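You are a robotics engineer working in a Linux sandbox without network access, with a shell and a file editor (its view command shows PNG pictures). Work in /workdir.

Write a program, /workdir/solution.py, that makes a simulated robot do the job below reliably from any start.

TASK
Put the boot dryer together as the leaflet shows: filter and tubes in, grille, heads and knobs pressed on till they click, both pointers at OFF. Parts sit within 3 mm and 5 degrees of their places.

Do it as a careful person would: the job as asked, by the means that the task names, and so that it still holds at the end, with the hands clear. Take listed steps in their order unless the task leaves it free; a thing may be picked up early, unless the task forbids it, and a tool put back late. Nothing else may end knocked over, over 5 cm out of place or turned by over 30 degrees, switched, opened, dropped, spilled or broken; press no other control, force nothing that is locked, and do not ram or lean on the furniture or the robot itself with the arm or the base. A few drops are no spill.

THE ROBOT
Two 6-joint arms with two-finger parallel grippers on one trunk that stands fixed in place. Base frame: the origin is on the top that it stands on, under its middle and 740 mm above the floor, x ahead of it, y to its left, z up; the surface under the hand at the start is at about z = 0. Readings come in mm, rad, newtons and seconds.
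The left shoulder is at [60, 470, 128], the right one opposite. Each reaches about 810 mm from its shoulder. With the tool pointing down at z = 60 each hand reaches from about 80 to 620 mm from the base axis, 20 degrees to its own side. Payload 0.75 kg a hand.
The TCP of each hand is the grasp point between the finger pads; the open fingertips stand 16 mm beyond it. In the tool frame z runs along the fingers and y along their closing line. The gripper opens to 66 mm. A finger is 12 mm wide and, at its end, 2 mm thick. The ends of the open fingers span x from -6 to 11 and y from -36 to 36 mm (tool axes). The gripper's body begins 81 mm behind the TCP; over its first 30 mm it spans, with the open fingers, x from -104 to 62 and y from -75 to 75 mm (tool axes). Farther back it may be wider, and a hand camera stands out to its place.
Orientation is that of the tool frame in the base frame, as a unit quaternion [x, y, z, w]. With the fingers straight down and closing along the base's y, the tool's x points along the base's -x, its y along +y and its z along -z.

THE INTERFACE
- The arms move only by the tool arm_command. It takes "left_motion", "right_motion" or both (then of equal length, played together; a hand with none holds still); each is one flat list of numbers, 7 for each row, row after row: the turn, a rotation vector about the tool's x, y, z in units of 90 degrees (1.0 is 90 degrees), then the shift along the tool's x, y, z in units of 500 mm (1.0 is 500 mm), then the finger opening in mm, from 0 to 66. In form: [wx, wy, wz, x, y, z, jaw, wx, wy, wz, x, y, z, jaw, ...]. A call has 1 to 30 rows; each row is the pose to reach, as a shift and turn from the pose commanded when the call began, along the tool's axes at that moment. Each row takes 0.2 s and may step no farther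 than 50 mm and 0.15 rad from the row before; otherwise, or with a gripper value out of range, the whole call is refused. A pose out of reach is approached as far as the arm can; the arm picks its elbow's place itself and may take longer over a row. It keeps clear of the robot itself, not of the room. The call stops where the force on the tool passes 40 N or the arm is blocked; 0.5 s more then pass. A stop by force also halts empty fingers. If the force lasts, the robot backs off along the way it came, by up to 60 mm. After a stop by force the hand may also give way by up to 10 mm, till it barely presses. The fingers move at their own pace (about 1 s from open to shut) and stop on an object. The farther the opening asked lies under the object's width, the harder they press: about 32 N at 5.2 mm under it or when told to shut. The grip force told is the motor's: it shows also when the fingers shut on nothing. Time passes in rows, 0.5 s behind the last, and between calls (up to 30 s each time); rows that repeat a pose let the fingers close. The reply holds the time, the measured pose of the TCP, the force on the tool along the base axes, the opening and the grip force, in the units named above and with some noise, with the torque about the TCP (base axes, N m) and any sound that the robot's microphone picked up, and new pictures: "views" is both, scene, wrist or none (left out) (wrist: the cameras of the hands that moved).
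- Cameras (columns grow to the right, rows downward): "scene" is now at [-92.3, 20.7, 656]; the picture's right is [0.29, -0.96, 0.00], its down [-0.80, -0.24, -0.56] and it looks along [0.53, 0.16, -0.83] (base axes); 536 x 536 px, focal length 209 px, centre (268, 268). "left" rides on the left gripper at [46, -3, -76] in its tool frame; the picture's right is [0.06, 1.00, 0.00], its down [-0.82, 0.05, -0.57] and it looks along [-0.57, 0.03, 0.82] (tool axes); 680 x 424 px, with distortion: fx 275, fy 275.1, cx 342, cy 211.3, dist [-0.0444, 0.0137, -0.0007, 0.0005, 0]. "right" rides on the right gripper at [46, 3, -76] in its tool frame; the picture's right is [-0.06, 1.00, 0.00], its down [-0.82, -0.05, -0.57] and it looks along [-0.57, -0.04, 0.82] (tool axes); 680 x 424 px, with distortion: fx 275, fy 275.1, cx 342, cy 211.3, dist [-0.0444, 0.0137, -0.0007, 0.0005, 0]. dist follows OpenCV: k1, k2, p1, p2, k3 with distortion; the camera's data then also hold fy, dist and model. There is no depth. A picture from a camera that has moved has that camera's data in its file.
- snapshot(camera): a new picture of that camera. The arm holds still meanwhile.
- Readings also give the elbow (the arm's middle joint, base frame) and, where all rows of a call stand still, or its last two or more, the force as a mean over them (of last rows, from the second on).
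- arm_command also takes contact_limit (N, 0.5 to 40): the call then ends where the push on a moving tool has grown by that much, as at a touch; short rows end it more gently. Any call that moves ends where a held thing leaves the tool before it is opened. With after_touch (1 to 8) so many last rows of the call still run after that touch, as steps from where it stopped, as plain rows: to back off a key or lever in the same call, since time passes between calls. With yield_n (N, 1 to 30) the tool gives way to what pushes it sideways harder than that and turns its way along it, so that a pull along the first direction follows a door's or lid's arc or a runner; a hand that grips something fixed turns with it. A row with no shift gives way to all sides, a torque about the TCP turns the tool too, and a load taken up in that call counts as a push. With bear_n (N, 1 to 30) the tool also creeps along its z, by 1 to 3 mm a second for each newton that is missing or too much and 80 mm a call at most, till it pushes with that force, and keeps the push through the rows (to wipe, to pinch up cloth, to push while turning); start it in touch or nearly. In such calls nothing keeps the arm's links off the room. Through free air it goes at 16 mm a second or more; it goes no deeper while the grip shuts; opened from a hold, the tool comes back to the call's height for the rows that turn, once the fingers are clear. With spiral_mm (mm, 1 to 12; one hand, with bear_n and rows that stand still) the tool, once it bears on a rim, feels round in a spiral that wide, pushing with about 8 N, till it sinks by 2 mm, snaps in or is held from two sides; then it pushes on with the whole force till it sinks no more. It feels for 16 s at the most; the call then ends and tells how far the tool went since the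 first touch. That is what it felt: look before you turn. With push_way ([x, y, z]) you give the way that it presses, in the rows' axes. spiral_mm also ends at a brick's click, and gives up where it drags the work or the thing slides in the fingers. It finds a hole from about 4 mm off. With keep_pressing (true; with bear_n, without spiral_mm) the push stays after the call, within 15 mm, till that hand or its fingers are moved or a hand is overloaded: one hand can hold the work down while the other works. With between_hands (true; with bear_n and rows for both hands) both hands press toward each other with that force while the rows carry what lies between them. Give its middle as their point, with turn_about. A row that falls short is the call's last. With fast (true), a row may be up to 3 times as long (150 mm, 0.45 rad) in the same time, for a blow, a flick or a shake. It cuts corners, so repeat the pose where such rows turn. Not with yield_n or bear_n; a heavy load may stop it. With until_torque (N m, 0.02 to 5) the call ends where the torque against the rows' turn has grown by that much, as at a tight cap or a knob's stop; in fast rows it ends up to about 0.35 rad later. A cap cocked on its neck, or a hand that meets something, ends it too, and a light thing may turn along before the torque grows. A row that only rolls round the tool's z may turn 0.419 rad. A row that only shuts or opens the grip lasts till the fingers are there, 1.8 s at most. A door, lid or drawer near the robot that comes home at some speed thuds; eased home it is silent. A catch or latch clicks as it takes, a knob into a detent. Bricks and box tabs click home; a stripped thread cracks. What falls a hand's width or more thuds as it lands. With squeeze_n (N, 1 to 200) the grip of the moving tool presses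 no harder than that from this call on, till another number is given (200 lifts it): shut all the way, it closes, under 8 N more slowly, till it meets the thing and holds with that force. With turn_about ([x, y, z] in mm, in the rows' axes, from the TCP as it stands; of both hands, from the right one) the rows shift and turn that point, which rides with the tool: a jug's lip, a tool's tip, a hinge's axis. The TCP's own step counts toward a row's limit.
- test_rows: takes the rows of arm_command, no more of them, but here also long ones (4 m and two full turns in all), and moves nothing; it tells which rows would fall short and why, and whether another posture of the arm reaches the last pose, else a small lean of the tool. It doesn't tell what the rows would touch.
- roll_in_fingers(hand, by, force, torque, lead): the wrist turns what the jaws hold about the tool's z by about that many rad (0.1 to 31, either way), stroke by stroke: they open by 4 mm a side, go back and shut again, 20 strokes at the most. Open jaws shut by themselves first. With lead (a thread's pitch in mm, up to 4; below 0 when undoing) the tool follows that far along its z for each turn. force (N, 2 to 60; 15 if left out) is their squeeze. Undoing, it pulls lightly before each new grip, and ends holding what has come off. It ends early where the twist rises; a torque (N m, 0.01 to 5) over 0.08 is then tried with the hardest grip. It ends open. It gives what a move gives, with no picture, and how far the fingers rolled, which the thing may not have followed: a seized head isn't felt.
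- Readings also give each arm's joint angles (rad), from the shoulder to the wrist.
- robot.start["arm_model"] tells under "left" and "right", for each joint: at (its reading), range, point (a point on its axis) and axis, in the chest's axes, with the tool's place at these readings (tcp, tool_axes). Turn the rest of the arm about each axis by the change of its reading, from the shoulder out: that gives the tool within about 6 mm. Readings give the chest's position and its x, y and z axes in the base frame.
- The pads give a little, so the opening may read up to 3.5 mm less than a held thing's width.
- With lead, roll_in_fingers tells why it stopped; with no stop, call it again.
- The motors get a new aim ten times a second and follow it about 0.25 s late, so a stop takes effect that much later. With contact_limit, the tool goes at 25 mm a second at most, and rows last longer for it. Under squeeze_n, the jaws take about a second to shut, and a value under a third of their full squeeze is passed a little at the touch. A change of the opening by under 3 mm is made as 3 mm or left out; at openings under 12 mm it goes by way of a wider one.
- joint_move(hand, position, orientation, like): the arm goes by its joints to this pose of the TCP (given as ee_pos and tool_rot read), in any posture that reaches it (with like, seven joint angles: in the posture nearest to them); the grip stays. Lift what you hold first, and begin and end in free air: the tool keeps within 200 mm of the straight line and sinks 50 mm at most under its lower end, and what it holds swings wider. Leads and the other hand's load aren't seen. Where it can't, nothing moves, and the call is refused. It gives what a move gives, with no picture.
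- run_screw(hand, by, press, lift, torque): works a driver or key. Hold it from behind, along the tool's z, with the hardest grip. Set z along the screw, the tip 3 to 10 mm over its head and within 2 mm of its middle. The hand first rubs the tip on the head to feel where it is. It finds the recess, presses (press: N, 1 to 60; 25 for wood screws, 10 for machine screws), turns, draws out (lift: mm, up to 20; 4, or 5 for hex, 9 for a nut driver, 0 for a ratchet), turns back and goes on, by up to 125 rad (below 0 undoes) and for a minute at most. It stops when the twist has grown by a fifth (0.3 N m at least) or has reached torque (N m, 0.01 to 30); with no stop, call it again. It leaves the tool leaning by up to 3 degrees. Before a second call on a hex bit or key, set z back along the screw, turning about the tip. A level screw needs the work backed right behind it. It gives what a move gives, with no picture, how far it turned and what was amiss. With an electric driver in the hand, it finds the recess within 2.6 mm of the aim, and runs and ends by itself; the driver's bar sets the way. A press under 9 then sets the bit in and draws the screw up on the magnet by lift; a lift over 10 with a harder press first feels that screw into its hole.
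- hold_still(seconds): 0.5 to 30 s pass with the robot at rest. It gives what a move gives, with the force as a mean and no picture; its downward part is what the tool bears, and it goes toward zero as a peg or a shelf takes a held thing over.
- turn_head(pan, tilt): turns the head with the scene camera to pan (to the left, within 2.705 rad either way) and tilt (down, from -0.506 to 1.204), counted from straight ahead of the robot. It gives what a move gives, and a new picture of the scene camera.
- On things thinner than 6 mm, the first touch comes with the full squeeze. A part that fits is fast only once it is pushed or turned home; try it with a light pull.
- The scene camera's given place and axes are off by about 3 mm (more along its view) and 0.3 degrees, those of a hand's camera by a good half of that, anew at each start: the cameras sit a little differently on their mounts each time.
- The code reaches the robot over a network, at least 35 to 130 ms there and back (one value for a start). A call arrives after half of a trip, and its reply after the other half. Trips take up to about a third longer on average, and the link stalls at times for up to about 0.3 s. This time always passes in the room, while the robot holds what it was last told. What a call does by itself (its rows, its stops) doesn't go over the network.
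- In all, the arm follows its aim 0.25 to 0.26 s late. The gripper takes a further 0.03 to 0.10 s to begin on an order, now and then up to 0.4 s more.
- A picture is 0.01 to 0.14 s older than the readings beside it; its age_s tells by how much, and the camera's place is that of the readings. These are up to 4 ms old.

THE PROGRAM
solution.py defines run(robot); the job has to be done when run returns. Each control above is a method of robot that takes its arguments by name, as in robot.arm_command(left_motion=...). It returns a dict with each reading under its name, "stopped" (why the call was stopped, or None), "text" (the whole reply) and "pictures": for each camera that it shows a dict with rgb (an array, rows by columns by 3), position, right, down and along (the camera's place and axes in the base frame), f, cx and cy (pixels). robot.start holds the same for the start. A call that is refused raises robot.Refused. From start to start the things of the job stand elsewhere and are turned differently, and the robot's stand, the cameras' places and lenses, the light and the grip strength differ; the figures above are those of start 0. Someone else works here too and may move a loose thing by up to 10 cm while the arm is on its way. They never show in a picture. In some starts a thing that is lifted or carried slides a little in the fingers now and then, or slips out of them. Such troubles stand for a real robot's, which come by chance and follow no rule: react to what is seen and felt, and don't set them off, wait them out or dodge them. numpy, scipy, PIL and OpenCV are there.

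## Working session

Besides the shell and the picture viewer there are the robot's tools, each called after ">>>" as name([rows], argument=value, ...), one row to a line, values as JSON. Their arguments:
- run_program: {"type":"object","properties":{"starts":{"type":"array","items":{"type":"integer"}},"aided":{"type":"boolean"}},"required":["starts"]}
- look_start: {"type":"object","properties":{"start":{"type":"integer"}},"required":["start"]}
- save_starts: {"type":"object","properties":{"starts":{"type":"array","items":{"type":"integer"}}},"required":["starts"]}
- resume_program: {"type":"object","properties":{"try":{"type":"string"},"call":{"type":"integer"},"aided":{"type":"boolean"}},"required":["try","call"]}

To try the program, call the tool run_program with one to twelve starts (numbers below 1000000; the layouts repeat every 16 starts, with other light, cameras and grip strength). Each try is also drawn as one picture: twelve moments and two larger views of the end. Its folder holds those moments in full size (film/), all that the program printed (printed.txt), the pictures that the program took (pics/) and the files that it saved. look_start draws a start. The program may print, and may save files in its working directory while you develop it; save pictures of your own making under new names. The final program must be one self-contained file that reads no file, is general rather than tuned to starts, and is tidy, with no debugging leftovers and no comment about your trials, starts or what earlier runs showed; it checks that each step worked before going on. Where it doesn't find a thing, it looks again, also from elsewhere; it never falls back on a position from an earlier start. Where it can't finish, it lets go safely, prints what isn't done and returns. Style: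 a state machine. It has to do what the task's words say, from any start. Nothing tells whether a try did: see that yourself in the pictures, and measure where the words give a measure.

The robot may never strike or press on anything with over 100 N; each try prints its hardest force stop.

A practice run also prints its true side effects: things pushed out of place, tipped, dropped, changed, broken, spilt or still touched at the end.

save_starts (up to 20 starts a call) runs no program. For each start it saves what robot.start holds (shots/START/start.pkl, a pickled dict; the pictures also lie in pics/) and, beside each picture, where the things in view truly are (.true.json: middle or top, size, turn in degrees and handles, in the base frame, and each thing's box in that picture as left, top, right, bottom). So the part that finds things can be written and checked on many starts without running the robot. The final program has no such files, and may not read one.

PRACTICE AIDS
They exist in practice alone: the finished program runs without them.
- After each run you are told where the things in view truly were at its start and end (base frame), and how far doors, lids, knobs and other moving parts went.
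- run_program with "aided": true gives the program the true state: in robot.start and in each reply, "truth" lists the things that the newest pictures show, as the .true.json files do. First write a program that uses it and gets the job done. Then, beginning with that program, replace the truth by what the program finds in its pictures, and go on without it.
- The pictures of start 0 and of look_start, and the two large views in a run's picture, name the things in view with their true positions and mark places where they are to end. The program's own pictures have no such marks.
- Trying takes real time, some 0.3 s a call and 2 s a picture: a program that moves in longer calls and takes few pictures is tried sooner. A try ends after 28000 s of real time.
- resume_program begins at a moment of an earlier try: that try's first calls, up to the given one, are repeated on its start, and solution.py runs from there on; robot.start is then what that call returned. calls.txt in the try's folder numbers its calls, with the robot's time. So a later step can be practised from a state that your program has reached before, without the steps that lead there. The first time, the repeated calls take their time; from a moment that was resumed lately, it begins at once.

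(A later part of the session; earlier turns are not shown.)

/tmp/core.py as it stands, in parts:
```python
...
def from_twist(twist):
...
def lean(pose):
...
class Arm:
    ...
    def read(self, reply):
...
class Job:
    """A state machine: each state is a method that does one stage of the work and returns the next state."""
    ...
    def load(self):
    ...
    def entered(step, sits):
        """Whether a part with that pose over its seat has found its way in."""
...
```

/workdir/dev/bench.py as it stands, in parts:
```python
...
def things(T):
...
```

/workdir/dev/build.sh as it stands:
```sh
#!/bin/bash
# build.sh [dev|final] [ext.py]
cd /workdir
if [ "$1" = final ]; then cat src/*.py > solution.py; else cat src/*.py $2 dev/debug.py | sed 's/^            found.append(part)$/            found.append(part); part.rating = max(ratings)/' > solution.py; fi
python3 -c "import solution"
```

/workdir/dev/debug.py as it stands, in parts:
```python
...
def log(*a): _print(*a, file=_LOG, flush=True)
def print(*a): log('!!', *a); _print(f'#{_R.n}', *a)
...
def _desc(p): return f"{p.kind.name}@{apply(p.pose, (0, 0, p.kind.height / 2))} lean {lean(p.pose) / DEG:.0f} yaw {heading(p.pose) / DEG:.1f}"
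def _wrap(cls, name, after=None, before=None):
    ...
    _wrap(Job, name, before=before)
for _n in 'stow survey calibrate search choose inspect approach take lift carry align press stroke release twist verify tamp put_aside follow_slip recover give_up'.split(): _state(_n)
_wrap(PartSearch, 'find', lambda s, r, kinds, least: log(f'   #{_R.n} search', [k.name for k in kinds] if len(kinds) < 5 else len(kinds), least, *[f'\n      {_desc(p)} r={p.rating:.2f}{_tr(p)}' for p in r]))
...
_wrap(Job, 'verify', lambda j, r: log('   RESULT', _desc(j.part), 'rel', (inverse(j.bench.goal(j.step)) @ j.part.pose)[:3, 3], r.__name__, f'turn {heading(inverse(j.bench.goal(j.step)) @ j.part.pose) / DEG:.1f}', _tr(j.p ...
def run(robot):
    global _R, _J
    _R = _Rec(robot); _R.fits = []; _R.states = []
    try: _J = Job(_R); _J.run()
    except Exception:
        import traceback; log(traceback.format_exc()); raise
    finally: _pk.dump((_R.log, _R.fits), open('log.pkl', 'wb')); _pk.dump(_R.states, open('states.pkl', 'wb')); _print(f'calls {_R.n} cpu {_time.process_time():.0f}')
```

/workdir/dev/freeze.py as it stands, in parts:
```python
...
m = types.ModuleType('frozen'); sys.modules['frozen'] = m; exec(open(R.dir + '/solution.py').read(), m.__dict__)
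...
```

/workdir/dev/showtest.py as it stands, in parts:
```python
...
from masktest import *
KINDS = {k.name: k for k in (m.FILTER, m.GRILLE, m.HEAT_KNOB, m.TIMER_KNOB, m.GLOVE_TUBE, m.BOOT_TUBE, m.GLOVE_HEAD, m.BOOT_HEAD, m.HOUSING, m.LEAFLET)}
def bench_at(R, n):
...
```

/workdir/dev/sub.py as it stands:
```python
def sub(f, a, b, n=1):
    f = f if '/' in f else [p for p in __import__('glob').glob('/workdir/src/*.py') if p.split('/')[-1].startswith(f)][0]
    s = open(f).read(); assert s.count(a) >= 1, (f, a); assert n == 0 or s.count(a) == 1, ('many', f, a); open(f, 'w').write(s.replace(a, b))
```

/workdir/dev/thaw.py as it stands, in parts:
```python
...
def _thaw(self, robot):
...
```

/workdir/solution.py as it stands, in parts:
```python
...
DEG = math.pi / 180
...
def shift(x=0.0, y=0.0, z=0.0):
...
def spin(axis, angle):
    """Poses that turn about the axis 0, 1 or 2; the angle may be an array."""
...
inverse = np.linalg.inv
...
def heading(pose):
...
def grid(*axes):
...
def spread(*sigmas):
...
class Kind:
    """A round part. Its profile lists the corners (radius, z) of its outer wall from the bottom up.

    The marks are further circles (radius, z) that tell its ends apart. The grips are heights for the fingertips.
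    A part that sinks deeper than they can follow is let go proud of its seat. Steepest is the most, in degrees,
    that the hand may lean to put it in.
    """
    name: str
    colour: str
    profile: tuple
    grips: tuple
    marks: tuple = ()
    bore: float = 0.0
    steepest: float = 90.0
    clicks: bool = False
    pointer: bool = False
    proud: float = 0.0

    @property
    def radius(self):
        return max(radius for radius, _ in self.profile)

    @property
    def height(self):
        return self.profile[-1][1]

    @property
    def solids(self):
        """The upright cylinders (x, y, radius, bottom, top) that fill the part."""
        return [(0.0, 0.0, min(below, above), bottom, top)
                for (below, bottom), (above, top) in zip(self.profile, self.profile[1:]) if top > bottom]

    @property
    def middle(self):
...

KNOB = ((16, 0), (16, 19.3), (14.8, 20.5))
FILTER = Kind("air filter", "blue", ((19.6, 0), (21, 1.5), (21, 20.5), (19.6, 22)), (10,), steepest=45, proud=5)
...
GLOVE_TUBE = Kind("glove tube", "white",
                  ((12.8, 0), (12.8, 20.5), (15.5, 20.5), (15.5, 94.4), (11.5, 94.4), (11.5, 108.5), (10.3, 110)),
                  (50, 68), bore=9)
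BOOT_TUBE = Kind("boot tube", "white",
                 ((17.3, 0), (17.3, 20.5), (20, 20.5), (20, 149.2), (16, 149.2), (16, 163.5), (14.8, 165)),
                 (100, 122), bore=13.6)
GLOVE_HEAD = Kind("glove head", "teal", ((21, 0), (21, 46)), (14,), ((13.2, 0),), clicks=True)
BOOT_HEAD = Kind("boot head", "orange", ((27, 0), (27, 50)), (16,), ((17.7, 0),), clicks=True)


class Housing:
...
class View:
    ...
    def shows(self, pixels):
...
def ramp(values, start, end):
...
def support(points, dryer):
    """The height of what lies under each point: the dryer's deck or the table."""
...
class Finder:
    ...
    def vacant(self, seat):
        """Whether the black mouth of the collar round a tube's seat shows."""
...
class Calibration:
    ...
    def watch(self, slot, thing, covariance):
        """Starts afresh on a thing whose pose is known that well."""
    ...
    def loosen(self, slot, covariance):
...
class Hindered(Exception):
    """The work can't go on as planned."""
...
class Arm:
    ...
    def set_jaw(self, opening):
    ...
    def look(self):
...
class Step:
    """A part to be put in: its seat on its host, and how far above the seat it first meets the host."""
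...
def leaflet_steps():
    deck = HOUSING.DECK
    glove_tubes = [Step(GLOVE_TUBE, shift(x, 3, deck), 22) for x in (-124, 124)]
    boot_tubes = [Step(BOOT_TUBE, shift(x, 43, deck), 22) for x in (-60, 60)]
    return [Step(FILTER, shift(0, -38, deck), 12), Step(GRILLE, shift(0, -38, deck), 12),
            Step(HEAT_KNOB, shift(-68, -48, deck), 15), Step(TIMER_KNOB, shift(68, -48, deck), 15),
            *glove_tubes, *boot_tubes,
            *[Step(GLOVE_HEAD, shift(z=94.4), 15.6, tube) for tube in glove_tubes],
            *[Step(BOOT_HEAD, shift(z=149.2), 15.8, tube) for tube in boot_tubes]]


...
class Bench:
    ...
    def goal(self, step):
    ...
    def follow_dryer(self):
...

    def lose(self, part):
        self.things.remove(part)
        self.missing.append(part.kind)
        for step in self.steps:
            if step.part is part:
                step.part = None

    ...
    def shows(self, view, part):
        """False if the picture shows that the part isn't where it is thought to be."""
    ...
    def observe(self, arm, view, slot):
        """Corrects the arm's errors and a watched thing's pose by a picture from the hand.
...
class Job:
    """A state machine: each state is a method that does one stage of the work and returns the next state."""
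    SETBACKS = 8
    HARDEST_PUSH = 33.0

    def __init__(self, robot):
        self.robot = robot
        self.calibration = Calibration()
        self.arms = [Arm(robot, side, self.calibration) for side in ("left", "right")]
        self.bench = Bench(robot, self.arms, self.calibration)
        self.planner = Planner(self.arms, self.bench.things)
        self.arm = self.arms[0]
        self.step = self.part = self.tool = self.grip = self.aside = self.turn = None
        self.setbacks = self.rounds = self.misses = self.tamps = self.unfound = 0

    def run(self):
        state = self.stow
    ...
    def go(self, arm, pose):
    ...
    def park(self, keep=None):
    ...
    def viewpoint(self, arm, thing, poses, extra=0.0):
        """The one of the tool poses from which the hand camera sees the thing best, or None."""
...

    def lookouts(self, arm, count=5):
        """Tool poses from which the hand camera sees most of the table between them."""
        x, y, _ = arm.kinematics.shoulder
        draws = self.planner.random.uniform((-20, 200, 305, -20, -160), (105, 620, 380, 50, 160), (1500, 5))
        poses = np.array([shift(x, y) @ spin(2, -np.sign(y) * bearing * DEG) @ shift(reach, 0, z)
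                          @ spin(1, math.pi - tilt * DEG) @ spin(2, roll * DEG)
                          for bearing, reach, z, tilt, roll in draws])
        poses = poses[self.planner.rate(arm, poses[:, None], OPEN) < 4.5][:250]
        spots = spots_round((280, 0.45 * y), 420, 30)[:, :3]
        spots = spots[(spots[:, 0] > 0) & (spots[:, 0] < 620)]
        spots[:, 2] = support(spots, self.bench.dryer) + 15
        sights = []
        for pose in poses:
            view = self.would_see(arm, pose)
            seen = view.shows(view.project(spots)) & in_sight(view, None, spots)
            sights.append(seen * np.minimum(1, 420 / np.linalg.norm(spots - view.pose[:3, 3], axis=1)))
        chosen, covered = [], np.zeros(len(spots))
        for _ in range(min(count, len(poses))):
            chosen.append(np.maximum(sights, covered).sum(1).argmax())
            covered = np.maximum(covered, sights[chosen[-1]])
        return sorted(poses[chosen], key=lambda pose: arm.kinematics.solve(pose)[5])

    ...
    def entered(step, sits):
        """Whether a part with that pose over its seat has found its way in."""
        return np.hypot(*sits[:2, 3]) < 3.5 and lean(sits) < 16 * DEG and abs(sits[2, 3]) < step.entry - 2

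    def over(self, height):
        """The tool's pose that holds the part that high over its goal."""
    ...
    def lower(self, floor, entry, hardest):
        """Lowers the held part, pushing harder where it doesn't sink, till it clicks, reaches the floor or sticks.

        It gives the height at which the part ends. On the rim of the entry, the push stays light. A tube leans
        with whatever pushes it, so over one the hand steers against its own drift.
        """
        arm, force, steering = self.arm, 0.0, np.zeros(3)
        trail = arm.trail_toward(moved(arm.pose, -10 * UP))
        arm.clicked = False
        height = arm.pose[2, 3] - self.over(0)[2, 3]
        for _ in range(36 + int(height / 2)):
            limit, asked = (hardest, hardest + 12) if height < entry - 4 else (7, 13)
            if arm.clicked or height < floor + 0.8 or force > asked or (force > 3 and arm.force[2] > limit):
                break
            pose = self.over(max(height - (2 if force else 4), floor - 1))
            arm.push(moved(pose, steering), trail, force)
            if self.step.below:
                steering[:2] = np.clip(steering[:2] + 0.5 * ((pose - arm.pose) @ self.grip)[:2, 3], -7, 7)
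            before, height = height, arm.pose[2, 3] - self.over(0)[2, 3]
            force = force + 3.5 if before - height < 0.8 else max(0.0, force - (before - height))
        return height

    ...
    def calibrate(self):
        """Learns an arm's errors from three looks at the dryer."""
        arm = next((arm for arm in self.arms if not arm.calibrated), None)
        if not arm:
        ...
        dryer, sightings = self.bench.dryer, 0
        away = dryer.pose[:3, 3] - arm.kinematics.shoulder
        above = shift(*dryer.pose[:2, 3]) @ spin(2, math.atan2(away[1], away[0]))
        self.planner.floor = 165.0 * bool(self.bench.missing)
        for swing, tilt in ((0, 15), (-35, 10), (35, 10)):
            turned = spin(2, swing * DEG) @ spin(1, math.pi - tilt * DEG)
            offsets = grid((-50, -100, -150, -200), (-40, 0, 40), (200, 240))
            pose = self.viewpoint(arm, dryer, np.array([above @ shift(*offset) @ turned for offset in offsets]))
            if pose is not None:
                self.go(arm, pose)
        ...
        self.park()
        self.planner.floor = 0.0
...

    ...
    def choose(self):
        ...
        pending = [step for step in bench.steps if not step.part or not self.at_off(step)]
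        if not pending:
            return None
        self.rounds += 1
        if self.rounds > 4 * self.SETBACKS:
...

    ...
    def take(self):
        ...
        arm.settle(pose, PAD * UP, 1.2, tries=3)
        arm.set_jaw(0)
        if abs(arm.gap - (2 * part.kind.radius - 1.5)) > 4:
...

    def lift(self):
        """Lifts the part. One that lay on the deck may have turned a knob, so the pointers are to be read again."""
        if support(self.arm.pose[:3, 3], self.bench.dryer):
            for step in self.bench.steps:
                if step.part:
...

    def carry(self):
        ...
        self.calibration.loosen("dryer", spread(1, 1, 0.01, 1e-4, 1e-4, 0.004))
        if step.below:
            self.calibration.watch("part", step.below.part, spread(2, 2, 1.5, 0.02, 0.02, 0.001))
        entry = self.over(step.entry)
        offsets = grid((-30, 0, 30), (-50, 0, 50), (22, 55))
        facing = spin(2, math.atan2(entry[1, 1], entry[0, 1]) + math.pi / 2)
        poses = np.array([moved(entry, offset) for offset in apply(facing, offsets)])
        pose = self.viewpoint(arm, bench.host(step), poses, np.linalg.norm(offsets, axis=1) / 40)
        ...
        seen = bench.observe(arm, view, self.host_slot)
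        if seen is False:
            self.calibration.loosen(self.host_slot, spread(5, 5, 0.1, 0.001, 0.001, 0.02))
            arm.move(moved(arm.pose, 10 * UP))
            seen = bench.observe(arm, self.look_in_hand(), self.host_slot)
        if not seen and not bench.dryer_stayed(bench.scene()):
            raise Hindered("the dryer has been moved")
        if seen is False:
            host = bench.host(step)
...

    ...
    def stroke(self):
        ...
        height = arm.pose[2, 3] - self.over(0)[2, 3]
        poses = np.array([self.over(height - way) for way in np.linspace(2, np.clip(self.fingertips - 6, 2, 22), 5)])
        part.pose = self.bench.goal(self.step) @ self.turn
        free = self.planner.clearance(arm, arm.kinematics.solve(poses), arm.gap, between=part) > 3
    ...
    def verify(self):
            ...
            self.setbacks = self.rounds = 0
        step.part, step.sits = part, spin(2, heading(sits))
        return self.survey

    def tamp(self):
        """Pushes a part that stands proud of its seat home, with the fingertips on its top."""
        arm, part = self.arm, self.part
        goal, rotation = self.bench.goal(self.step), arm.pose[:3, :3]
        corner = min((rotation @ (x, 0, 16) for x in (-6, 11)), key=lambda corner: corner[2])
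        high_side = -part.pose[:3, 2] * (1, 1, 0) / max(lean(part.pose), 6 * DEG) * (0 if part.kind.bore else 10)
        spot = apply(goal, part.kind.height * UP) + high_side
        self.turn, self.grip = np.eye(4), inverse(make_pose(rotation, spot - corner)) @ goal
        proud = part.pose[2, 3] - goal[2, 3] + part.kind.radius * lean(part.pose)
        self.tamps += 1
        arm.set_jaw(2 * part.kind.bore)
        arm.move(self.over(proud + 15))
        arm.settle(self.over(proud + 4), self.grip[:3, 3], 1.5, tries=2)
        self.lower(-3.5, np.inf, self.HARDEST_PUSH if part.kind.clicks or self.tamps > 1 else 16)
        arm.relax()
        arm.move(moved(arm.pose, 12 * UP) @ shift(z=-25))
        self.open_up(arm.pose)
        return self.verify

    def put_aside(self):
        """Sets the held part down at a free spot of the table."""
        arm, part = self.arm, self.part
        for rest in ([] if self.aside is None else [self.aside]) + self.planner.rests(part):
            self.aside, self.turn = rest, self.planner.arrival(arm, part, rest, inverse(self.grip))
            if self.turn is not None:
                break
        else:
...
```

```bash
cd /workdir && cat src/d_finding.py
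```

```text
# ---------------------------------------------------------------- finding things

def ramp(values, start, end):
    return np.clip((values - start) / (end - start), 0, 1)


def spots_round(centre, reach, step, heights=(0,)):
    """Spots (x, y, z, heading, pitch) within reach of the centre."""
    span = np.arange(-reach, reach + 1, step)
    spots = grid(span, span, heights, [0], [0])
    return spots[np.hypot(*spots.T[:2]) <= reach] + (*centre, 0, 0, 0)


def placed(spots):
    poses = spin(2, spots[:, 3]) @ spin(1, spots[:, 4])
    poses[:, :3, 3] = spots[:, :3]
    return poses


def peaks(rate, spots, steps, count):
    """Up to that many spots that are rated best in their neighbourhoods, with their ratings."""
    if not len(spots):
        return
    ratings = np.concatenate([rate(batch) for batch in np.array_split(spots, 1 + len(spots) // 4000)])
    nudges = np.unique(grid(*[(-step, 0, step) for step in steps]), axis=0)
    for _ in range(count):
        if ratings.max() < 0.3:
            return
        near = np.hypot(*(spots[:, :2] - spots[ratings.argmax(), :2]).T) < 3 * steps[0]
        best = spots[near][np.argsort(-ratings[near])[:8]]
        ratings[near] = 0
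        for scale in (0.6, 0.4, 0.25, 0.12):
            trials = best[:, None] + nudges * scale
            finer = rate(trials.reshape(-1, 5)).reshape(len(best), -1)
            best = trials[np.arange(len(best)), finer.argmax(1)]
        yield best[finer.max(1).argmax()], finer.max()


def spine(kind, poses):
    """Points along a part's axis."""
    return poses[..., None, :3, 3] + poses[..., None, :3, 2] * np.linspace(0.25, 0.7, 3)[:, None] * kind.height


def doubt_about(part, aside, turn):
    """The covariance of a part's pose. One that stands or lies flat can only slide and swing."""
    free = 1.0 if abs(math.sin(2 * lean(part.pose))) > 0.1 else 0.12
    middle = shift(*(part.pose @ part.kind.middle)[:3, 3])
    return carried_over(spread(aside, aside, free * aside, free * turn, free * turn, turn), inverse(part.pose) @ middle)


def support(points, dryer):
    """The height of what lies under each point: the dryer's deck or the table."""
    own = apply(inverse(dryer.pose), points)[..., :2]
    return np.where(((own > HOUSING.LOW[:2]) & (own < HOUSING.HIGH[:2])).all(-1), HOUSING.DECK, 0.0)


def silhouette(view, thing):
    if thing.kind is LEAFLET:
        return view.hull(apply(thing.pose, LEAFLET.sheet([-215, 215], [-5, 310])))
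    return np.max([view.hull(apply(thing.pose, np.vstack([circle(x, y, radius + 1.5, z, 16)[:, :3] for z in heights])))
                   for x, y, radius, *heights in thing.kind.solids], 0)


class Finder:
    """Finds things in a picture by their outlines and by how their colours stand out from the table's."""
    TABLE = grid(np.arange(-50, 560, 12), np.arange(-350, 500, 12), [0])

    def __init__(self, view, known):
        self.view = view
        view.blockers = list(known)
        self.taken = np.max([view.covered] + [silhouette(view, thing) for thing in known], 0)
        self.dryer = next((thing for thing in known if thing.kind is HOUSING), None)
        housing = deck = np.zeros_like(self.taken)
        if self.dryer:
            corners = apply(self.dryer.pose, grid(*zip(HOUSING.LOW - 3, HOUSING.HIGH + 3)))
            housing, deck = view.hull(corners), view.hull(corners[1::2]) & (self.taken == 0)

        red, green, blue = np.moveaxis(np.log((view.rgb + 8) / (330 - view.rgb)), -1, 0)
        self.over_deck = green - (np.median(green[deck > 0]) if deck.any() else 0)
        tones = np.stack([blue - red, green - (red + blue) / 2, green], -1)
        pixels = view.project(self.TABLE)
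        pixels = pixels[view.shows(pixels) & (view.lookup(self.taken | housing, pixels) == 0)]
        tones -= np.median(view.lookup(tones, pixels) if len(pixels) else tones.reshape(-1, 3), 0)
        plain = np.float32((np.abs(tones) < (0.15, 0.06, 0.7)).all(-1) & (self.taken | housing == 0))[..., None]
        tones -= cv2.GaussianBlur(tones * plain, (0, 0), 20) / (cv2.GaussianBlur(plain, (0, 0), 20)[..., None] + 0.02)
        self.tones = tones * np.float32((2, 2, 1))

        cool, green, light = np.moveaxis(tones, -1, 0)
        neutral = ramp(cool, 0.07, 0.2) * ramp(cool, 1.25, 1.0) * ramp(green, 0.25, 0.12)
        self.maps = {"white": neutral * np.where(housing, ramp(self.over_deck, 0.1, 0.45), ramp(light, -1.5, -1.0)),
                     "black": neutral * np.where(housing, ramp(self.over_deck, -0.3, -0.6), ramp(light, -0.35, -0.65)),
                     "grey": neutral * ramp(cool, 0.35, 0.5) * ramp(light - cool, -0.4, -0.65),
                     "paper": neutral * (1 - housing),
                     "blue": ramp(cool, 0.8, 1.2) * ramp(green, 0.25, 0.1),
                     "teal": ramp(cool, 0.5, 0.9) * ramp(green, 0.12, 0.28),
                     "red": ramp(cool, -0.2, -0.5) * ramp(green, -0.25, -0.5),
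                     "orange": ramp(cool, -0.1, -0.3) * ramp(green, -0.6, -0.4)}

    def claim(self, thing):
        """Takes a thing's pixels out of the search for others."""
        self.taken |= silhouette(self.view, thing)
        self.view.blockers.append(thing)

    def share(self, colour, pixels, unknown):
        """The mean likeness to a colour over each row of pixels. Those that tell nothing count less, as unknown."""
        free = self.view.shows(pixels) & (self.view.lookup(self.taken, pixels) == 0)
        return np.average(np.where(free, self.view.lookup(self.maps[colour], pixels), unknown), -1, 0.4 + 0.6 * free)

    def contrast(self, first, second):
        step = np.linalg.norm(self.view.lookup(self.tones, first) - self.view.lookup(self.tones, second), axis=-1)
        return np.where(self.view.shows(first) & self.view.shows(second), step / (step + 0.25), 0.3)

    def darkness(self, spots, around):
        light = [self.view.lookup(self.tones[..., 2], pixels).mean(-1) for pixels in (spots, around)]
        return np.where(self.view.shows(spots).all(-1), ramp(light[1] - light[0], 0, 0.7), 0.3)

    def vacant(self, seat):
        """Whether the black mouth of the collar round a tube's seat shows."""
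        pixels = self.view.project(apply(seat, circle(0, 0, 6, 21, 4)[:, :3]))
        return self.view.shows(pixels).all() and self.view.lookup(self.over_deck, pixels).mean() < -1.0

    def marks(self, poses, points):
        return self.view.project(np.einsum("nij,kj->nki", poses[:, :3, :3], points) + poses[:, None, :3, 3])

    def rate_dryer(self, poses):
        rim = np.vstack([grid(np.linspace(-140, 140, 7), [-90, 86]), grid([-160, 160], np.linspace(-70, 70, 4))])
        out = np.sign(rim) * (np.abs(rim) > (150, 80))
        deck = self.share("grey", self.marks(poses, np.c_[rim - 8 * out, np.full(len(rim), 66)]), 0.6)
        outside = [self.marks(poses, np.c_[rim + 8 * out, np.full(len(rim), z)]) for z in (0, 66)]
        beyond = np.minimum(*[self.share("grey", pixels[..., None, :], 0.3) for pixels in outside])
        plain = self.marks(poses, np.array([(x, y, 66) for x in (-110, 110) for y in (-70, 60)]))
        sockets = [self.darkness(self.marks(poses, circle(x, y, inner - 8, top - 4, 4)[:, :3]), plain)
                   for x, y, _, inner, top in HOUSING.COLLARS[:4]]
        return 0.7 * (deck - beyond.mean(1)) + 0.3 * np.mean(sockets, 0)

    def rate_leaflet(self, poses):
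        inner, outer = ([LEAFLET.sheet([-210 - by, 210 + by], np.linspace(20, 290, 8)),
                         LEAFLET.sheet(np.linspace(-190, 190, 8), [-by, 306 + by])] for by in (-7, 7))
        inner, outer = self.marks(poses, np.vstack(inner)), self.marks(poses, np.vstack(outer))
        panel = self.darkness(self.marks(poses, LEAFLET.sheet([45, 105, 165], [50, 75])),
                              self.marks(poses, LEAFLET.sheet([-170, -20, 195], [50, 75])))
        facing = ((self.view.pose[:3, 3] - poses[:, :3, 3]) * poses[:, :3, 1]).sum(1) < 0
        return facing * (0.4 * self.share("paper", inner, 0.7) - 0.2 * self.share("paper", outer, 0.4)
                         + 0.5 * self.contrast(inner, outer).mean(1) + 0.2 * panel)

    def rate_part(self, kind, poses):
        view, axis = self.view, poses[:, None, :3, 2]
        sight = view.pose[:3, 3] - (poses[:, None, :3, 3] + axis * kind.height / 2)
        margin = np.maximum(1.5 * np.linalg.norm(sight, axis=-1, keepdims=True) / view.focal[0], 2.5)
        sight = unit(sight)
        across = unit(np.cross(axis, sight) + 1e-6 * poses[:, None, :3, 0])
        along, steep = np.cross(sight, across), (axis * sight).sum(-1, keepdims=True)
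        arc = np.linspace(0, math.pi, 7)[1:-1]
        sides = np.linspace(0.12, 0.88, 2 + int(kind.height // 20)) * kind.height
        angles = np.r_[arc, -arc, 0 * sides, 0 * sides + math.pi][:, None]
        heights = np.r_[0 * arc + kind.height, 0 * arc, sides, sides][:, None]
        radii = np.interp(heights, *np.array(kind.profile).T[::-1])
        middle = poses[:, None, :3, 3] + axis * heights
        rim = middle + radii * (np.cos(angles) * across + np.sin(angles) * np.abs(steep) * along)
        out = unit(np.cos(angles) * np.maximum(np.abs(steep), 0.3) * across + np.sin(angles) * along)
        inner, outer = view.project(rim - margin * out), view.project(rim + margin * out)
        core = view.project(poses[:, None, :3, 3] + axis * sides[:, None])
        fill = self.share(kind.colour, np.concatenate([inner, core], 1), 0.5)
        rating = fill * (0.6 + 0.5 * self.contrast(inner, outer).mean(1)) - 0.4 * self.share(kind.colour, outer, 0.2)
        if kind.bore:
            mouth = self.darkness(self.marks(poses, circle(0, 0, 2, kind.height, 3)[:, :3]), core)
            rating += np.where(axis[:, 0, 2] > 0.5, 0.3 * (mouth - 0.7), 0)
        return rating

    def sharpness(self, points):
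        """The pixels to a millimetre with which each point shows; none where it is hidden."""
        view, eye, local = self.view, self.view.pose[:3, 3], inverse(self.dryer.pose)
        pixels = view.project(points)
        free = view.shows(pixels) & (view.lookup(self.taken, pixels) == 0)
        free[free] = ~HOUSING.hides(apply(local, points[free]), apply(local, eye))
        return free * view.focal[0] / np.linalg.norm(points - eye, axis=-1)

    def best_pose(self, rate, places, headings, least):
        spots = (places[:, None] + np.outer(headings, (0, 0, 0, 1, 0))).reshape(-1, 5)
        spot, rating = max(peaks(lambda spots: rate(placed(spots)), spots, (16, 16, 0, 8 * DEG, 0), 6),
                           key=lambda peak: peak[1], default=(None, 0))
        return placed(spot[None])[0] if rating > least else None

    def find_dryer(self, centre, reach, headings):
        """The dryer's pose, or None."""
        places = spots_round(centre, reach, 16)
        grey = self.share("grey", self.view.project(places[:, None, :3] + HOUSING.DECK * UP), 0) > 0.3
        pose = self.best_pose(self.rate_dryer, places[grey], headings, 0.4)
        if pose is not None:
            fit = fit_thing(self.view, Thing(HOUSING, pose), spread(5, 5, 0.1, 0.001, 0.001, 0.025))
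            if fit and fit.matched > 0.55:
                return pose @ from_twist(fit.twist)
        return None

    def find_leaflet(self, centre, reach):
        """The leaflet's pose, or None."""
        return self.best_pose(self.rate_leaflet, spots_round(centre, reach, 16), np.arange(0, 360, 8) * DEG, 0.68)


class PartSearch:
    """Finds parts in their seats, and standing or lying on the table or the deck; in several pictures also leaning."""
    MIDDLE, REACH = (200, 0), 620

    def __init__(self, views, known, seats):
        self.finders, self.known, self.seats = [Finder(view, known) for view in views], known, seats

    def room(self, points):
        return np.min([thing_distance(points, thing) for thing in self.known], 0)

    def unlikely(self, part):
        """A handicap for a part that is on its head, reaches into something, or leans without a thing to lean on."""
        skin = apply(part.pose, np.vstack([circle(0, 0, part.kind.radius, z, 24)[:, :3]
                                           for z in np.linspace(0, part.kind.height, 3 + int(part.kind.height // 8))]))
        room, leans = self.room(skin).min(), abs(math.sin(2 * lean(part.pose))) > 0.1
        return (0.15 * ramp(lean(part.pose), 100 * DEG, 150 * DEG) + 0.5 * ramp(skin[:, 2].min(), -4, -12)
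                + leans * 0.5 * (ramp(room, 5, 15) + ramp(room, -9, -18)))

    def pooled(self, points, value):
        """For each row of points, the mean of value(finder, rows) over the pictures, by how sharply they show it."""
        total, weights = np.zeros(len(points)), np.full(len(points), 1e-6)
        for finder in self.finders:
            weight = finder.sharpness(points).mean(1)
            rows = np.flatnonzero(weight)
            if len(rows):
                total[rows] += weight[rows] * value(finder, rows)
                weights += weight
        return total / weights

    def rate(self, kind, poses):
        return self.pooled(spine(kind, poses), lambda finder, rows: finder.rate_part(kind, poses[rows]))

    def edge_score(self, part):
        def score(finder, _):
            fit = refine_pose(finder.view, part, doubt_about(part, 2, 0.02), np.zeros(6))
            return fit.score if fit else 0

        return self.pooled(spine(part.kind, part.pose[None]), score)[0]

    def postures(self, kind):
        """For each way to rest: places of the part's middle, turns (heading, pitch), search steps and a handicap."""
        places = spots_round(self.MIDDLE, self.REACH, 7)
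        places[:, 2] = support(places[:, :3], self.finders[0].dryer)
        yield places + (0, 0, kind.height / 2, 0, 0), grid([0], [0]), (7, 7, 0, 0, 0), 0.0
        yield places + (0, 0, kind.radius, 0, 0), grid(np.arange(0, 180, 12), [90]), (7, 7, 0, 12 * DEG, 0), 0.05
        if len(self.finders) > 1:
            places = spots_round(self.MIDDLE, self.REACH, 12, np.arange(kind.radius, 150, 12))
            room = self.room(places[:, :3])
            places = places[(room > kind.radius / 3) & (room < math.hypot(kind.radius, kind.height / 2) + 4)]
            yield places, grid(np.arange(0, 360, 30), (30, 55, 78)), (10, 10, 10, 25 * DEG, 20 * DEG), 0.12

    def proposals(self, kind):
        """Parts of a kind that may be there by their colour, each with the score of its edges."""
        def poses(spots):
            return placed(spots) @ inverse(kind.middle)

        for part in [Thing(*seat) for seat in self.seats if seat[0] is kind]:
            yield part, self.edge_score(part) - 0.05
        for places, turns, steps, handicap in self.postures(kind):
            middles = places[:, None, :3]
            likeness = self.pooled(middles, lambda finder, rows: finder.share(
                kind.colour, finder.view.project(middles[rows]), 0))
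            places = places[likeness > (0.6 if steps[2] else 0.3)]
            spots = (places[:, None] + np.c_[np.zeros((len(turns), 3)), turns * DEG]).reshape(-1, 5)
            for spot, _ in peaks(lambda spots: self.rate(kind, poses(spots)), spots, steps, 5):
                for pose in poses(spot[None]) @ np.array([np.eye(4), kind.flip]):
                    part = Thing(kind, pose)
                    yield part, self.edge_score(part) - handicap - self.unlikely(part)

    def find(self, kinds, least):
        """Those of the wanted parts that show well enough, the best match first."""
        wanted, found = list(kinds), []
        trials = [trial for kind in dict.fromkeys(kinds) for trial in self.proposals(kind)]
        while trials:
            ratings = [edges + self.rate(part.kind, part.pose[None])[0] for part, edges in trials]
            if max(ratings) < least:
                break
            part = trials[np.argmax(ratings)][0]
            found.append(part)
            wanted.remove(part.kind)
            for finder in self.finders:
                finder.claim(part)
            trials = [trial for trial in trials if trial[0].kind in wanted]
        return found
```

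```bash
cd /workdir && rm -rf /tmp/src_v23 && cp -r src /tmp/src_v23
cat > /tmp/st.py <<'E'
import sys; sys.path.insert(0,'/workdir/dev')
from showtest import *
import re
L=[]
for d in sorted(glob.glob('runs/04[3-7]_*')):
    if not os.path.exists(d+'/log.pkl'): continue
    _, fits = pickle.load(open(d+'/log.pkl','rb')); S = pickle.load(open(d+'/states.pkl','rb'))
    for f in fits:
        if 'tube' in f[1] and f[6] and f[6]['matched']>=0.5 and f[6]['count']>=40:
            st=[s for s in S if s[0]<f[0]][-1][1]
            P=f[2]@m.from_twist(f[6]['twist'])
            if st=='carry' and abs(P[2,3]-66)<8: L.append((round(m.lean(P)/m.DEG,1), round(P[2,3]-66,1), d[-7:], f[0]))
print(len(L), sorted(L)[-6:])
for d in sorted(glob.glob('runs/0[34]*_*')):
    if os.path.exists(d+'/trace.txt'):
        R=re.findall(r'RESULT (.*tube)@.*?lean (\d+) .*?rel \[(.*?)\] (\w+)', open(d+'/trace.txt').read())
        if any(r[3]=='tamp' or int(r[1])>2 for r in R): print(d[-12:], [r for r in R if r[3]=='tamp' or int(r[1])>2])
E
python3 /tmp/st.py; grep -n "bore" src/*.py | cut -c1-170; cat dev/freeze.py dev/thaw.py
```

```text
238 [(0.5, np.float64(0.8), 'tart455', 439), (0.5, np.float64(1.8), 'tart214', 559), (0.5, np.float64(2.2), 'tart144', 407), (0.6, np.float64(-0.2), 'tart450', 562), (0.6, np.float64(0.9), 'tart408', 470), (1.1, np.float64(0.3), 'tart203', 575)]
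src/b_shapes.py:16:    bore: float = 0.0
src/b_shapes.py:48:        if self.bore:
src/b_shapes.py:49:            pieces.append(circle(0, 0, self.bore, self.height))
src/b_shapes.py:98:                  (50, 68), bore=9)
src/b_shapes.py:101:                 (100, 122), bore=13.6)
src/d_finding.py:165:        if kind.bore:
src/f_plan.py:223:                lean(rest) > 1 and not kind.bore and self.grasp(part, shift(*rest[:2, 3]), self.holds(kind)))
src/g_bench.py:129:        gone = [step for step in self.steps if step.part and step.kind.bore and finder.vacant(self.goal(step))]
src/h_job.py:478:            if not (kind.bore or step.below) or height > 12:
src/h_job.py:480:            if kind.bore:
src/h_job.py:485:            return self.stroke if kind.bore or step.below else self.release
src/h_job.py:549:        down = entered and lean(sits) < 4 * DEG and sits[2, 3] < (2.5 if part.kind.bore else 1 + 0.5 * self.tamps)
src/h_job.py:568:        high_side = -part.pose[:3, 2] * (1, 1, 0) / max(lean(part.pose), 6 * DEG) * (0 if part.kind.bore else 10)
src/h_job.py:573:        arm.set_jaw(2 * part.kind.bore)
"""freeze.py RUN CALL STATE: replays a dev run's own solution.py offline and pickles the Job at that state's entry."""
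import sys, os, pickle, types, tempfile
sys.path.insert(0, '/workdir/dev')
from load import *
R = Run(sys.argv[1]); N = int(sys.argv[2]); os.chdir(tempfile.mkdtemp())
m = types.ModuleType('frozen'); sys.modules['frozen'] = m; exec(open(R.dir + '/solution.py').read(), m.__dict__)
def full(n):
    r = dict(R.log[n][2])
    if r.get('pictures'): r['pictures'] = {c: R.picture(n, c)[1] for c in r['pictures']}
    return r
class Robot:
    start = full(0); n = 0
    class Refused(Exception): pass
    def __getattr__(s, name):
        def call(**kw):
            s.n += 1; a, k, _ = R.log[s.n]
            assert a == name and all(np.allclose(k[x], kw[x], atol=2e-3) for x in k if 'motion' in x), (s.n, a, name)
            return full(s.n)
        return call
class P(pickle.Pickler):
    def persistent_id(s, o):
        if o is m._R: return 'robot'
        if isinstance(o, m.Kind) or o is m.HOUSING or o is m.LEAFLET: return 'kind ' + o.name
f = getattr(m.Job, sys.argv[3])
def stop(j):
    if m._R.n >= N:
        P(open(f'/tmp/frozen_{sys.argv[1]}_{m._R.n}.pkl', 'wb')).dump(j); print('frozen at', m._R.n); os._exit(0)
    return f(j)
stop.__name__ = f.__name__; setattr(m.Job, sys.argv[3], stop)
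m.run(Robot())

import pickle as _pickle
def _thaw(self, robot):
    kinds = {k.name: k for k in globals().values() if isinstance(k, Kind) or k is HOUSING or k is LEAFLET}
    class U(_pickle.Unpickler):
        def persistent_load(s, i): return robot if i == 'robot' else kinds[i[5:]]
        def find_class(s, mod, name): return globals()[name] if mod == 'frozen' else super().find_class(mod, name)
    self.__dict__.update(U(open(THAW[0], 'rb')).load().__dict__)
    Job.stow = lambda j: getattr(j, THAW[1])
Job.__init__ = _thaw
```

```bash
cd /workdir && python3 - <<'E'
import sys; sys.path.insert(0,'dev')
from sub import sub
# shapes
sub('b_', """    A part that sinks deeper than they can follow is let go proud of its seat. Steepest is the most, in degrees,
    that the hand may lean to put it in.
""", """    A part that sinks deeper than they can follow is let go proud of its seat. Steepest is the most, in degrees,
    that the hand may lean to put it in. A tube stands loosely in its collar.
""")
sub('b_', """    steepest: float = 90.0
    clicks: bool = False
""", """    steepest: float = 90.0
    tube: bool = False
    clicks: bool = False
""")
sub('b_', """    @property
    def solids(self):
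        \"\"\"The upright""", """    @property
    def belly(self):
        \"\"\"The heights between which the part is widest.\"\"\"
        return [z for radius, z in self.profile if radius == self.radius]

    @property
    def solids(self):
        \"\"\"The upright""")
sub('b_', """KNOB = ((16, 0)""", """def capped(tube, head):
    \"\"\"The kind of part that a tube is once its head has clicked on. It is held by the head.\"\"\"
    seat = tube.belly[1]
    profile = tube.profile[:4] + tuple((radius, seat + z) for radius, z in head.profile)
    return Kind(f"{tube.name} with its head", f"white and {head.colour}", profile, (seat + head.grips[0],), tube=True)


KNOB = ((16, 0)""")
sub('b_', "(50, 68), bore=9)", "(50, 68), bore=9, tube=True)")
sub('b_', "(100, 122), bore=13.6)", "(100, 122), bore=13.6, tube=True)")
sub('b_', """((17.7, 0),), clicks=True)
""", """((17.7, 0),), clicks=True)
CAPPED = {GLOVE_TUBE: capped(GLOVE_TUBE, GLOVE_HEAD), BOOT_TUBE: capped(BOOT_TUBE, BOOT_HEAD)}
""")
# finding
sub('d_', """ramp(green, -0.6, -0.4)}
""", """ramp(green, -0.6, -0.4)}
        for colour in ("teal", "orange"):
            self.maps["white and " + colour] = np.maximum(self.maps["white"], self.maps[colour])
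""")
sub('f_', "lean(rest) > 1 and not kind.bore and", "lean(rest) > 1 and not kind.tube and")
# bench
sub('g_', """            *[Step(GLOVE_HEAD, shift(z=94.4), 15.6, tube) for tube in glove_tubes],
            *[Step(BOOT_HEAD, shift(z=149.2), 15.8, tube) for tube in boot_tubes]]""",
"""            *[Step(GLOVE_HEAD, shift(z=GLOVE_TUBE.belly[1]), 15.6, tube) for tube in glove_tubes],
            *[Step(BOOT_HEAD, shift(z=BOOT_TUBE.belly[1]), 15.8, tube) for tube in boot_tubes]]""")
sub('g_', """    def lose(self, part):
""", """    def join(self, step):
        \"\"\"Makes one part, and one step, of a head and the tube that it has been pressed on.\"\"\"
        self.things.remove(step.part)
        self.steps.remove(step)
        step.below.kind = step.below.part.kind = CAPPED[step.below.kind]

    def lose(self, part):
""")
sub('g_', """        gone = [step for step in self.steps if step.part and step.kind.bore and finder.vacant(self.goal(step))]
        gone += [step for step in self.steps if step.part and step.below in gone]
        for part in [step.part for step in gone] + [part for part in self.loose if not self.shows(view, part)]:
""", """        gone = [step.part for step in self.steps if step.part and step.kind.tube and finder.vacant(self.goal(step))]
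        for part in gone + [part for part in self.loose if not self.shows(view, part)]:
""")
# job
sub('h_', """    HARDEST_PUSH = 33.0
""", """    HARDEST_PUSH = 33.0
    ASKEW = spread(2, 2, 6, 0.12, 0.12, 0.001)
""")
sub('h_', """        self.setbacks = self.rounds = self.misses = self.tamps = self.unfound = 0
""", """        self.setbacks = self.rounds = self.misses = self.tamps = self.unfound = 0
        self.checked = []
""")
sub('h_', """    def lookouts(self, arm, count=5):
""", """    def viewpoint_above(self, arm, thing, backs, heights, swing=0, tilt=15):
        \"\"\"The best view of a thing with the hand at one of those heights and distances short of it, or None.\"\"\"
        away = thing.pose[:3, 3] - arm.kinematics.shoulder
        above = shift(*thing.pose[:2, 3]) @ spin(2, math.atan2(away[1], away[0]))
        turned = spin(2, swing * DEG) @ spin(1, math.pi - tilt * DEG)
        poses = [above @ shift(-back, aside, z) @ turned for back, aside, z in grid(backs, (-40, 0, 40), heights)]
        return self.viewpoint(arm, thing, np.array(poses))

    def lookouts(self, arm, count=5):
""")
sub('h_', """        away = dryer.pose[:3, 3] - arm.kinematics.shoulder
        above = shift(*dryer.pose[:2, 3]) @ spin(2, math.atan2(away[1], away[0]))
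        self.planner.floor = 165.0 * bool(self.bench.missing)
        for swing, tilt in ((0, 15), (-35, 10), (35, 10)):
            turned = spin(2, swing * DEG) @ spin(1, math.pi - tilt * DEG)
            offsets = grid((-50, -100, -150, -200), (-40, 0, 40), (200, 240))
            pose = self.viewpoint(arm, dryer, np.array([above @ shift(*offset) @ turned for offset in offsets]))
""", """        self.planner.floor = 165.0 * bool(self.bench.missing)
        for swing, tilt in ((0, 15), (-35, 10), (35, 10)):
            pose = self.viewpoint_above(arm, dryer, (50, 100, 150, 200), (200, 240), swing, tilt)
""")
sub('h_', """        return np.hypot(*sits[:2, 3]) < 3.5 and lean(sits) < 16 * DEG and abs(sits[2, 3]) < step.entry - 2
""", """        slant, depth = (3.5 * DEG, 5) if step.kind.tube else (16 * DEG, step.entry - 2)
        return np.hypot(*sits[:2, 3]) < 3.5 and lean(sits) < slant and abs(sits[2, 3]) < depth

    def check_tube(self, step, seen):
        \"\"\"Counts a tube's step as undone if the tube hasn't shown in its place or has shown askew.\"\"\"
        tube = step.part
        if seen is False:
            self.bench.lose(tube)
            raise Hindered(f"the {tube.kind.name} isn't where it was")
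        if lean(tube.pose) > 3.5 * DEG:
            step.part = None
            raise Hindered(f"the {tube.kind.name} stands askew")
""")
sub('h_', """        arm.clicked = False
        height = arm.pose""", """        arm.clicked, self.checked = False, []
        height = arm.pose""")
sub('h_', """        if not pending:
            return None
""", """        if not pending:
            return self.check_over
""")
sub('h_', """        if support(self.arm.pose[:3, 3], self.bench.dryer):
""", """        from_collar = self.part.kind.tube and lean(self.part.pose) < 25 * DEG
        if support(self.arm.pose[:3, 3], self.bench.dryer) and not from_collar:
""")
sub('h_', """            self.calibration.loosen(self.host_slot, spread(5, 5, 0.1, 0.001, 0.001, 0.02))
""", """            self.calibration.loosen(self.host_slot, self.ASKEW if step.below else spread(5, 5, 0.1, 0.001, 0.001, 0.02))
""")
sub('h_', """        if seen is False:
            host = bench.host(step)
            if step.below:
                bench.lose(host)
            raise Hindered(f"the {host.kind.name} isn't where it was")
        return self.align
""", """        if step.below:
            self.check_tube(step.below, seen)
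        elif seen is False:
            raise Hindered("the dryer isn't where it was")
        return self.align
""")
sub('h_', """            if not (kind.bore or step.below) or height > 12:
                break
            if kind.bore:
""", """            if not (kind.tube or step.below) or height > 12:
                break
            if kind.tube:
""")
sub('h_', "return self.stroke if kind.bore or step.below else self.release", "return self.stroke if kind.tube or step.below else self.release")
sub('h_', """        poses = np.array([self.over(height - way) for way in np.linspace(2, np.clip(self.fingertips - 6, 2, 22), 5)])
""", """        longest = np.clip(self.fingertips - part.kind.belly[0] - 6, 2, 22)
        poses = np.array([self.over(height - way) for way in np.linspace(2, longest, 5)])
""")
sub('h_', """        down = entered and lean(sits) < 4 * DEG and sits[2, 3] < (2.5 if part.kind.bore else 1 + 0.5 * self.tamps)
        seated = (arm.clicked and seen is not False) or (down and (self.tamps > 1 or not part.kind.clicks))
""", """        down = entered and (part.kind.tube or lean(sits) < 4 * DEG and sits[2, 3] < 1 + 0.5 * self.tamps)
        clicked = arm.clicked and (seen is not False or step.below)
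        seated = clicked or (down and (self.tamps > 1 or not part.kind.clicks))
""")
sub('h_', """        step.part, step.sits = part, spin(2, heading(sits))
        return self.survey
""", """        step.part, step.sits = part, spin(2, heading(sits))
        if step.below:
            bench.join(step)
        else:
            self.checked.append(step)
        return self.survey

    def check_over(self):
        \"\"\"Looks down on each tube in turn, since it may have been jolted askew while other parts were pressed on.\"\"\"
        bench, seen = self.bench, None
        step = next((step for step in bench.steps if step.kind.tube and step not in self.checked), None)
        if not step:
            self.park()
            return None
        tube, self.planner.floor = step.part, 290.0
        for arm in sorted(self.arms, key=lambda arm: np.linalg.norm(arm.kinematics.shoulder - tube.pose[:3, 3])):
            pose = None if seen else self.viewpoint_above(arm, tube, (30, 60, 90), (320, 350))
            if pose is not None:
                self.park(keep=arm)
                self.go(arm, pose)
                view = arm.look()
                bench.observe(arm, view, "dryer")
                bench.follow_dryer()
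                self.calibration.watch("part", tube, self.ASKEW)
                seen = bench.observe(arm, view, "part")
        self.check_tube(step, seen)
        self.checked.append(step)
        return self.check_over
""")
sub('h_', """        high_side = -part.pose[:3, 2] * (1, 1, 0) / max(lean(part.pose), 6 * DEG) * (0 if part.kind.bore else 10)
""", """        high_side = -10 * part.pose[:3, 2] * (1, 1, 0) / max(lean(part.pose), 6 * DEG)
""")
sub('h_', "arm.set_jaw(2 * part.kind.bore)", "arm.set_jaw(0)")
E
sed -i 's/verify tamp put_aside/verify check_over tamp put_aside/' dev/debug.py
python3 - <<'E'
import re
p='/workdir/dev/debug.py'; s=open(p).read()
if 'check_tube' not in s:
    s=s.replace("def run(robot):", "_wrap(Job, 'check_tube', before=lambda j, step, seen: log('   CHECK', seen, _desc(step.part), 'rel', (inverse(j.bench.goal(step)) @ step.part.pose)[:3, 3], f'lean {lean(step.part.pose) / DEG:.1f}'))\ndef run(robot):")
    open(p,'w').write(s)
p='/workdir/dev/showtest.py'; s=open(p).read()
s=s.replace("m.HOUSING, m.LEAFLET)}", "m.HOUSING, m.LEAFLET, *m.CAPPED.values())}",1); open(p,'w').write(s)
E
dev/build.sh final && python3 dev/lint.py; cp /tmp/final_v2.py solution.py; python3 dev/freeze.py 047_start459 551 verify
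```

```text
[]
```

```bash
cd /workdir && ls -la /tmp/frozen_047*; cat > /tmp/ext459.py <<'E'
import glob as _g
THAW = (sorted(_g.glob('/tmp/frozen_047_start459_*.pkl'))[-1], 'verify')
E
cat dev/thaw.py >> /tmp/ext459.py; cat >> /tmp/ext459.py <<'E'
def _thaw2(self, robot):
    _thaw(self, robot); self.checked = []
    for step in list(self.bench.steps):
        if step.below and step.part: self.bench.join(step)
Job.__init__ = _thaw2
E
ls /tmp/ext*.py
```

```text
-rw-r--r-- 1 agent agent 7540029 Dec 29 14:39 /tmp/frozen_047_start459_557.pkl
/tmp/ext.py
/tmp/ext459.py
```

```bash
cd /workdir && cp /tmp/frozen_047_start459_557.pkl dev/ && sed -i "s#^THAW = .*#THAW = ('/workdir/dev/frozen_047_start459_557.pkl', 'verify')#; /^import glob as _g/d" /tmp/ext459.py && cp /tmp/ext459.py dev/ext459.py && dev/build.sh dev /tmp/ext459.py && tail -3 runs/047_start459/calls.txt; grep -n "pkl" runs/03[78]*/solution.py runs/04[0-2]*/solution.py | grep THAW | head -3
```

```text
559 849.4 s arm_command
560 850.5 s arm_command
561 850.6 s snapshot
runs/037_start124/solution.py:2187:THAW = ('/tmp/frozen_036_start124_572.pkl', 'press')
runs/038_start124/solution.py:2187:THAW = ('/tmp/frozen_036_start124_552.pkl', 'press')grep: runs/04[0-2]*/solution.py: No such file or directory
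```

>>> resume_program(try="047_start459", call=557)

```text
start 459: the program ran to its end; ended at 942 s after 62 calls; force stops 0; side effects: none; picture: runs/052_start459/film.png
truly, at the start (base frame, mm): dryer base middle [435.0, 41.0, 44.0], turned -100.0 degrees; air filter middle [257.0, 196.0, 11.0], turned -16.0 degrees; boot tube middle [486.0, 402.0, 83.0], turned -114.0 degrees; boot tube middle [397.0, 272.0, 83.0], turned -14.0 degrees; glove tube middle [332.0, 343.0, 55.0], turned -9.0 degrees; glove tube middle [268.0, 310.0, 55.0], turned -44.0 degrees; filter grille middle [264.0, 108.0, 14.0], turned -76.0 degrees; heat knob middle [272.0, -133.0, 11.0], turned -27.0 degrees; timer knob middle [171.0, -140.0, 11.0], turned 95.0 degrees; boot head middle [164.0, 160.0, 25.0], turned -172.0 degrees; boot head middle [88.0, 272.0, 25.0], turned -77.0 degrees; glove head middle [127.0, -63.0, 23.0], turned -115.0 degrees; glove head middle [197.0, -31.0, 23.0], turned -84.0 degrees; leaflet middle [669.0, 61.0, 133.0], turned -89.0 degrees
truly, at the end (base frame, mm): dryer base middle [435.0, 41.0, 44.0], turned -100.0 degrees; air filter middle [399.0, 47.0, 77.0], turned 4.0 degrees; boot tube middle [489.0, 92.0, 149.0], turned -141.0 degrees; boot tube middle [469.0, -25.0, 149.0], turned 74.0 degrees; glove tube middle [419.0, -82.0, 121.0], turned 47.0 degrees; glove tube middle [460.0, 162.0, 121.0], turned 176.0 degrees; filter grille middle [399.0, 47.0, 80.0], turned -66.0 degrees; heat knob middle [401.0, 116.0, 77.0], turned -100.0 degrees; timer knob middle [378.0, -18.0, 77.0], turned -99.0 degrees; boot head middle [469.0, -25.0, 240.0], turned 112.0 degrees; boot head middle [489.0, 92.0, 240.0], turned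 63.0 degrees; glove head middle [419.0, -82.0, 183.0], turned -121.0 degrees; glove head middle [460.0, 162.0, 184.0], turned -171.0 degrees
#6 check_over: the glove tube with its head stands askew
#62 The boot dryer is put together.
calls 62 cpu 5
```

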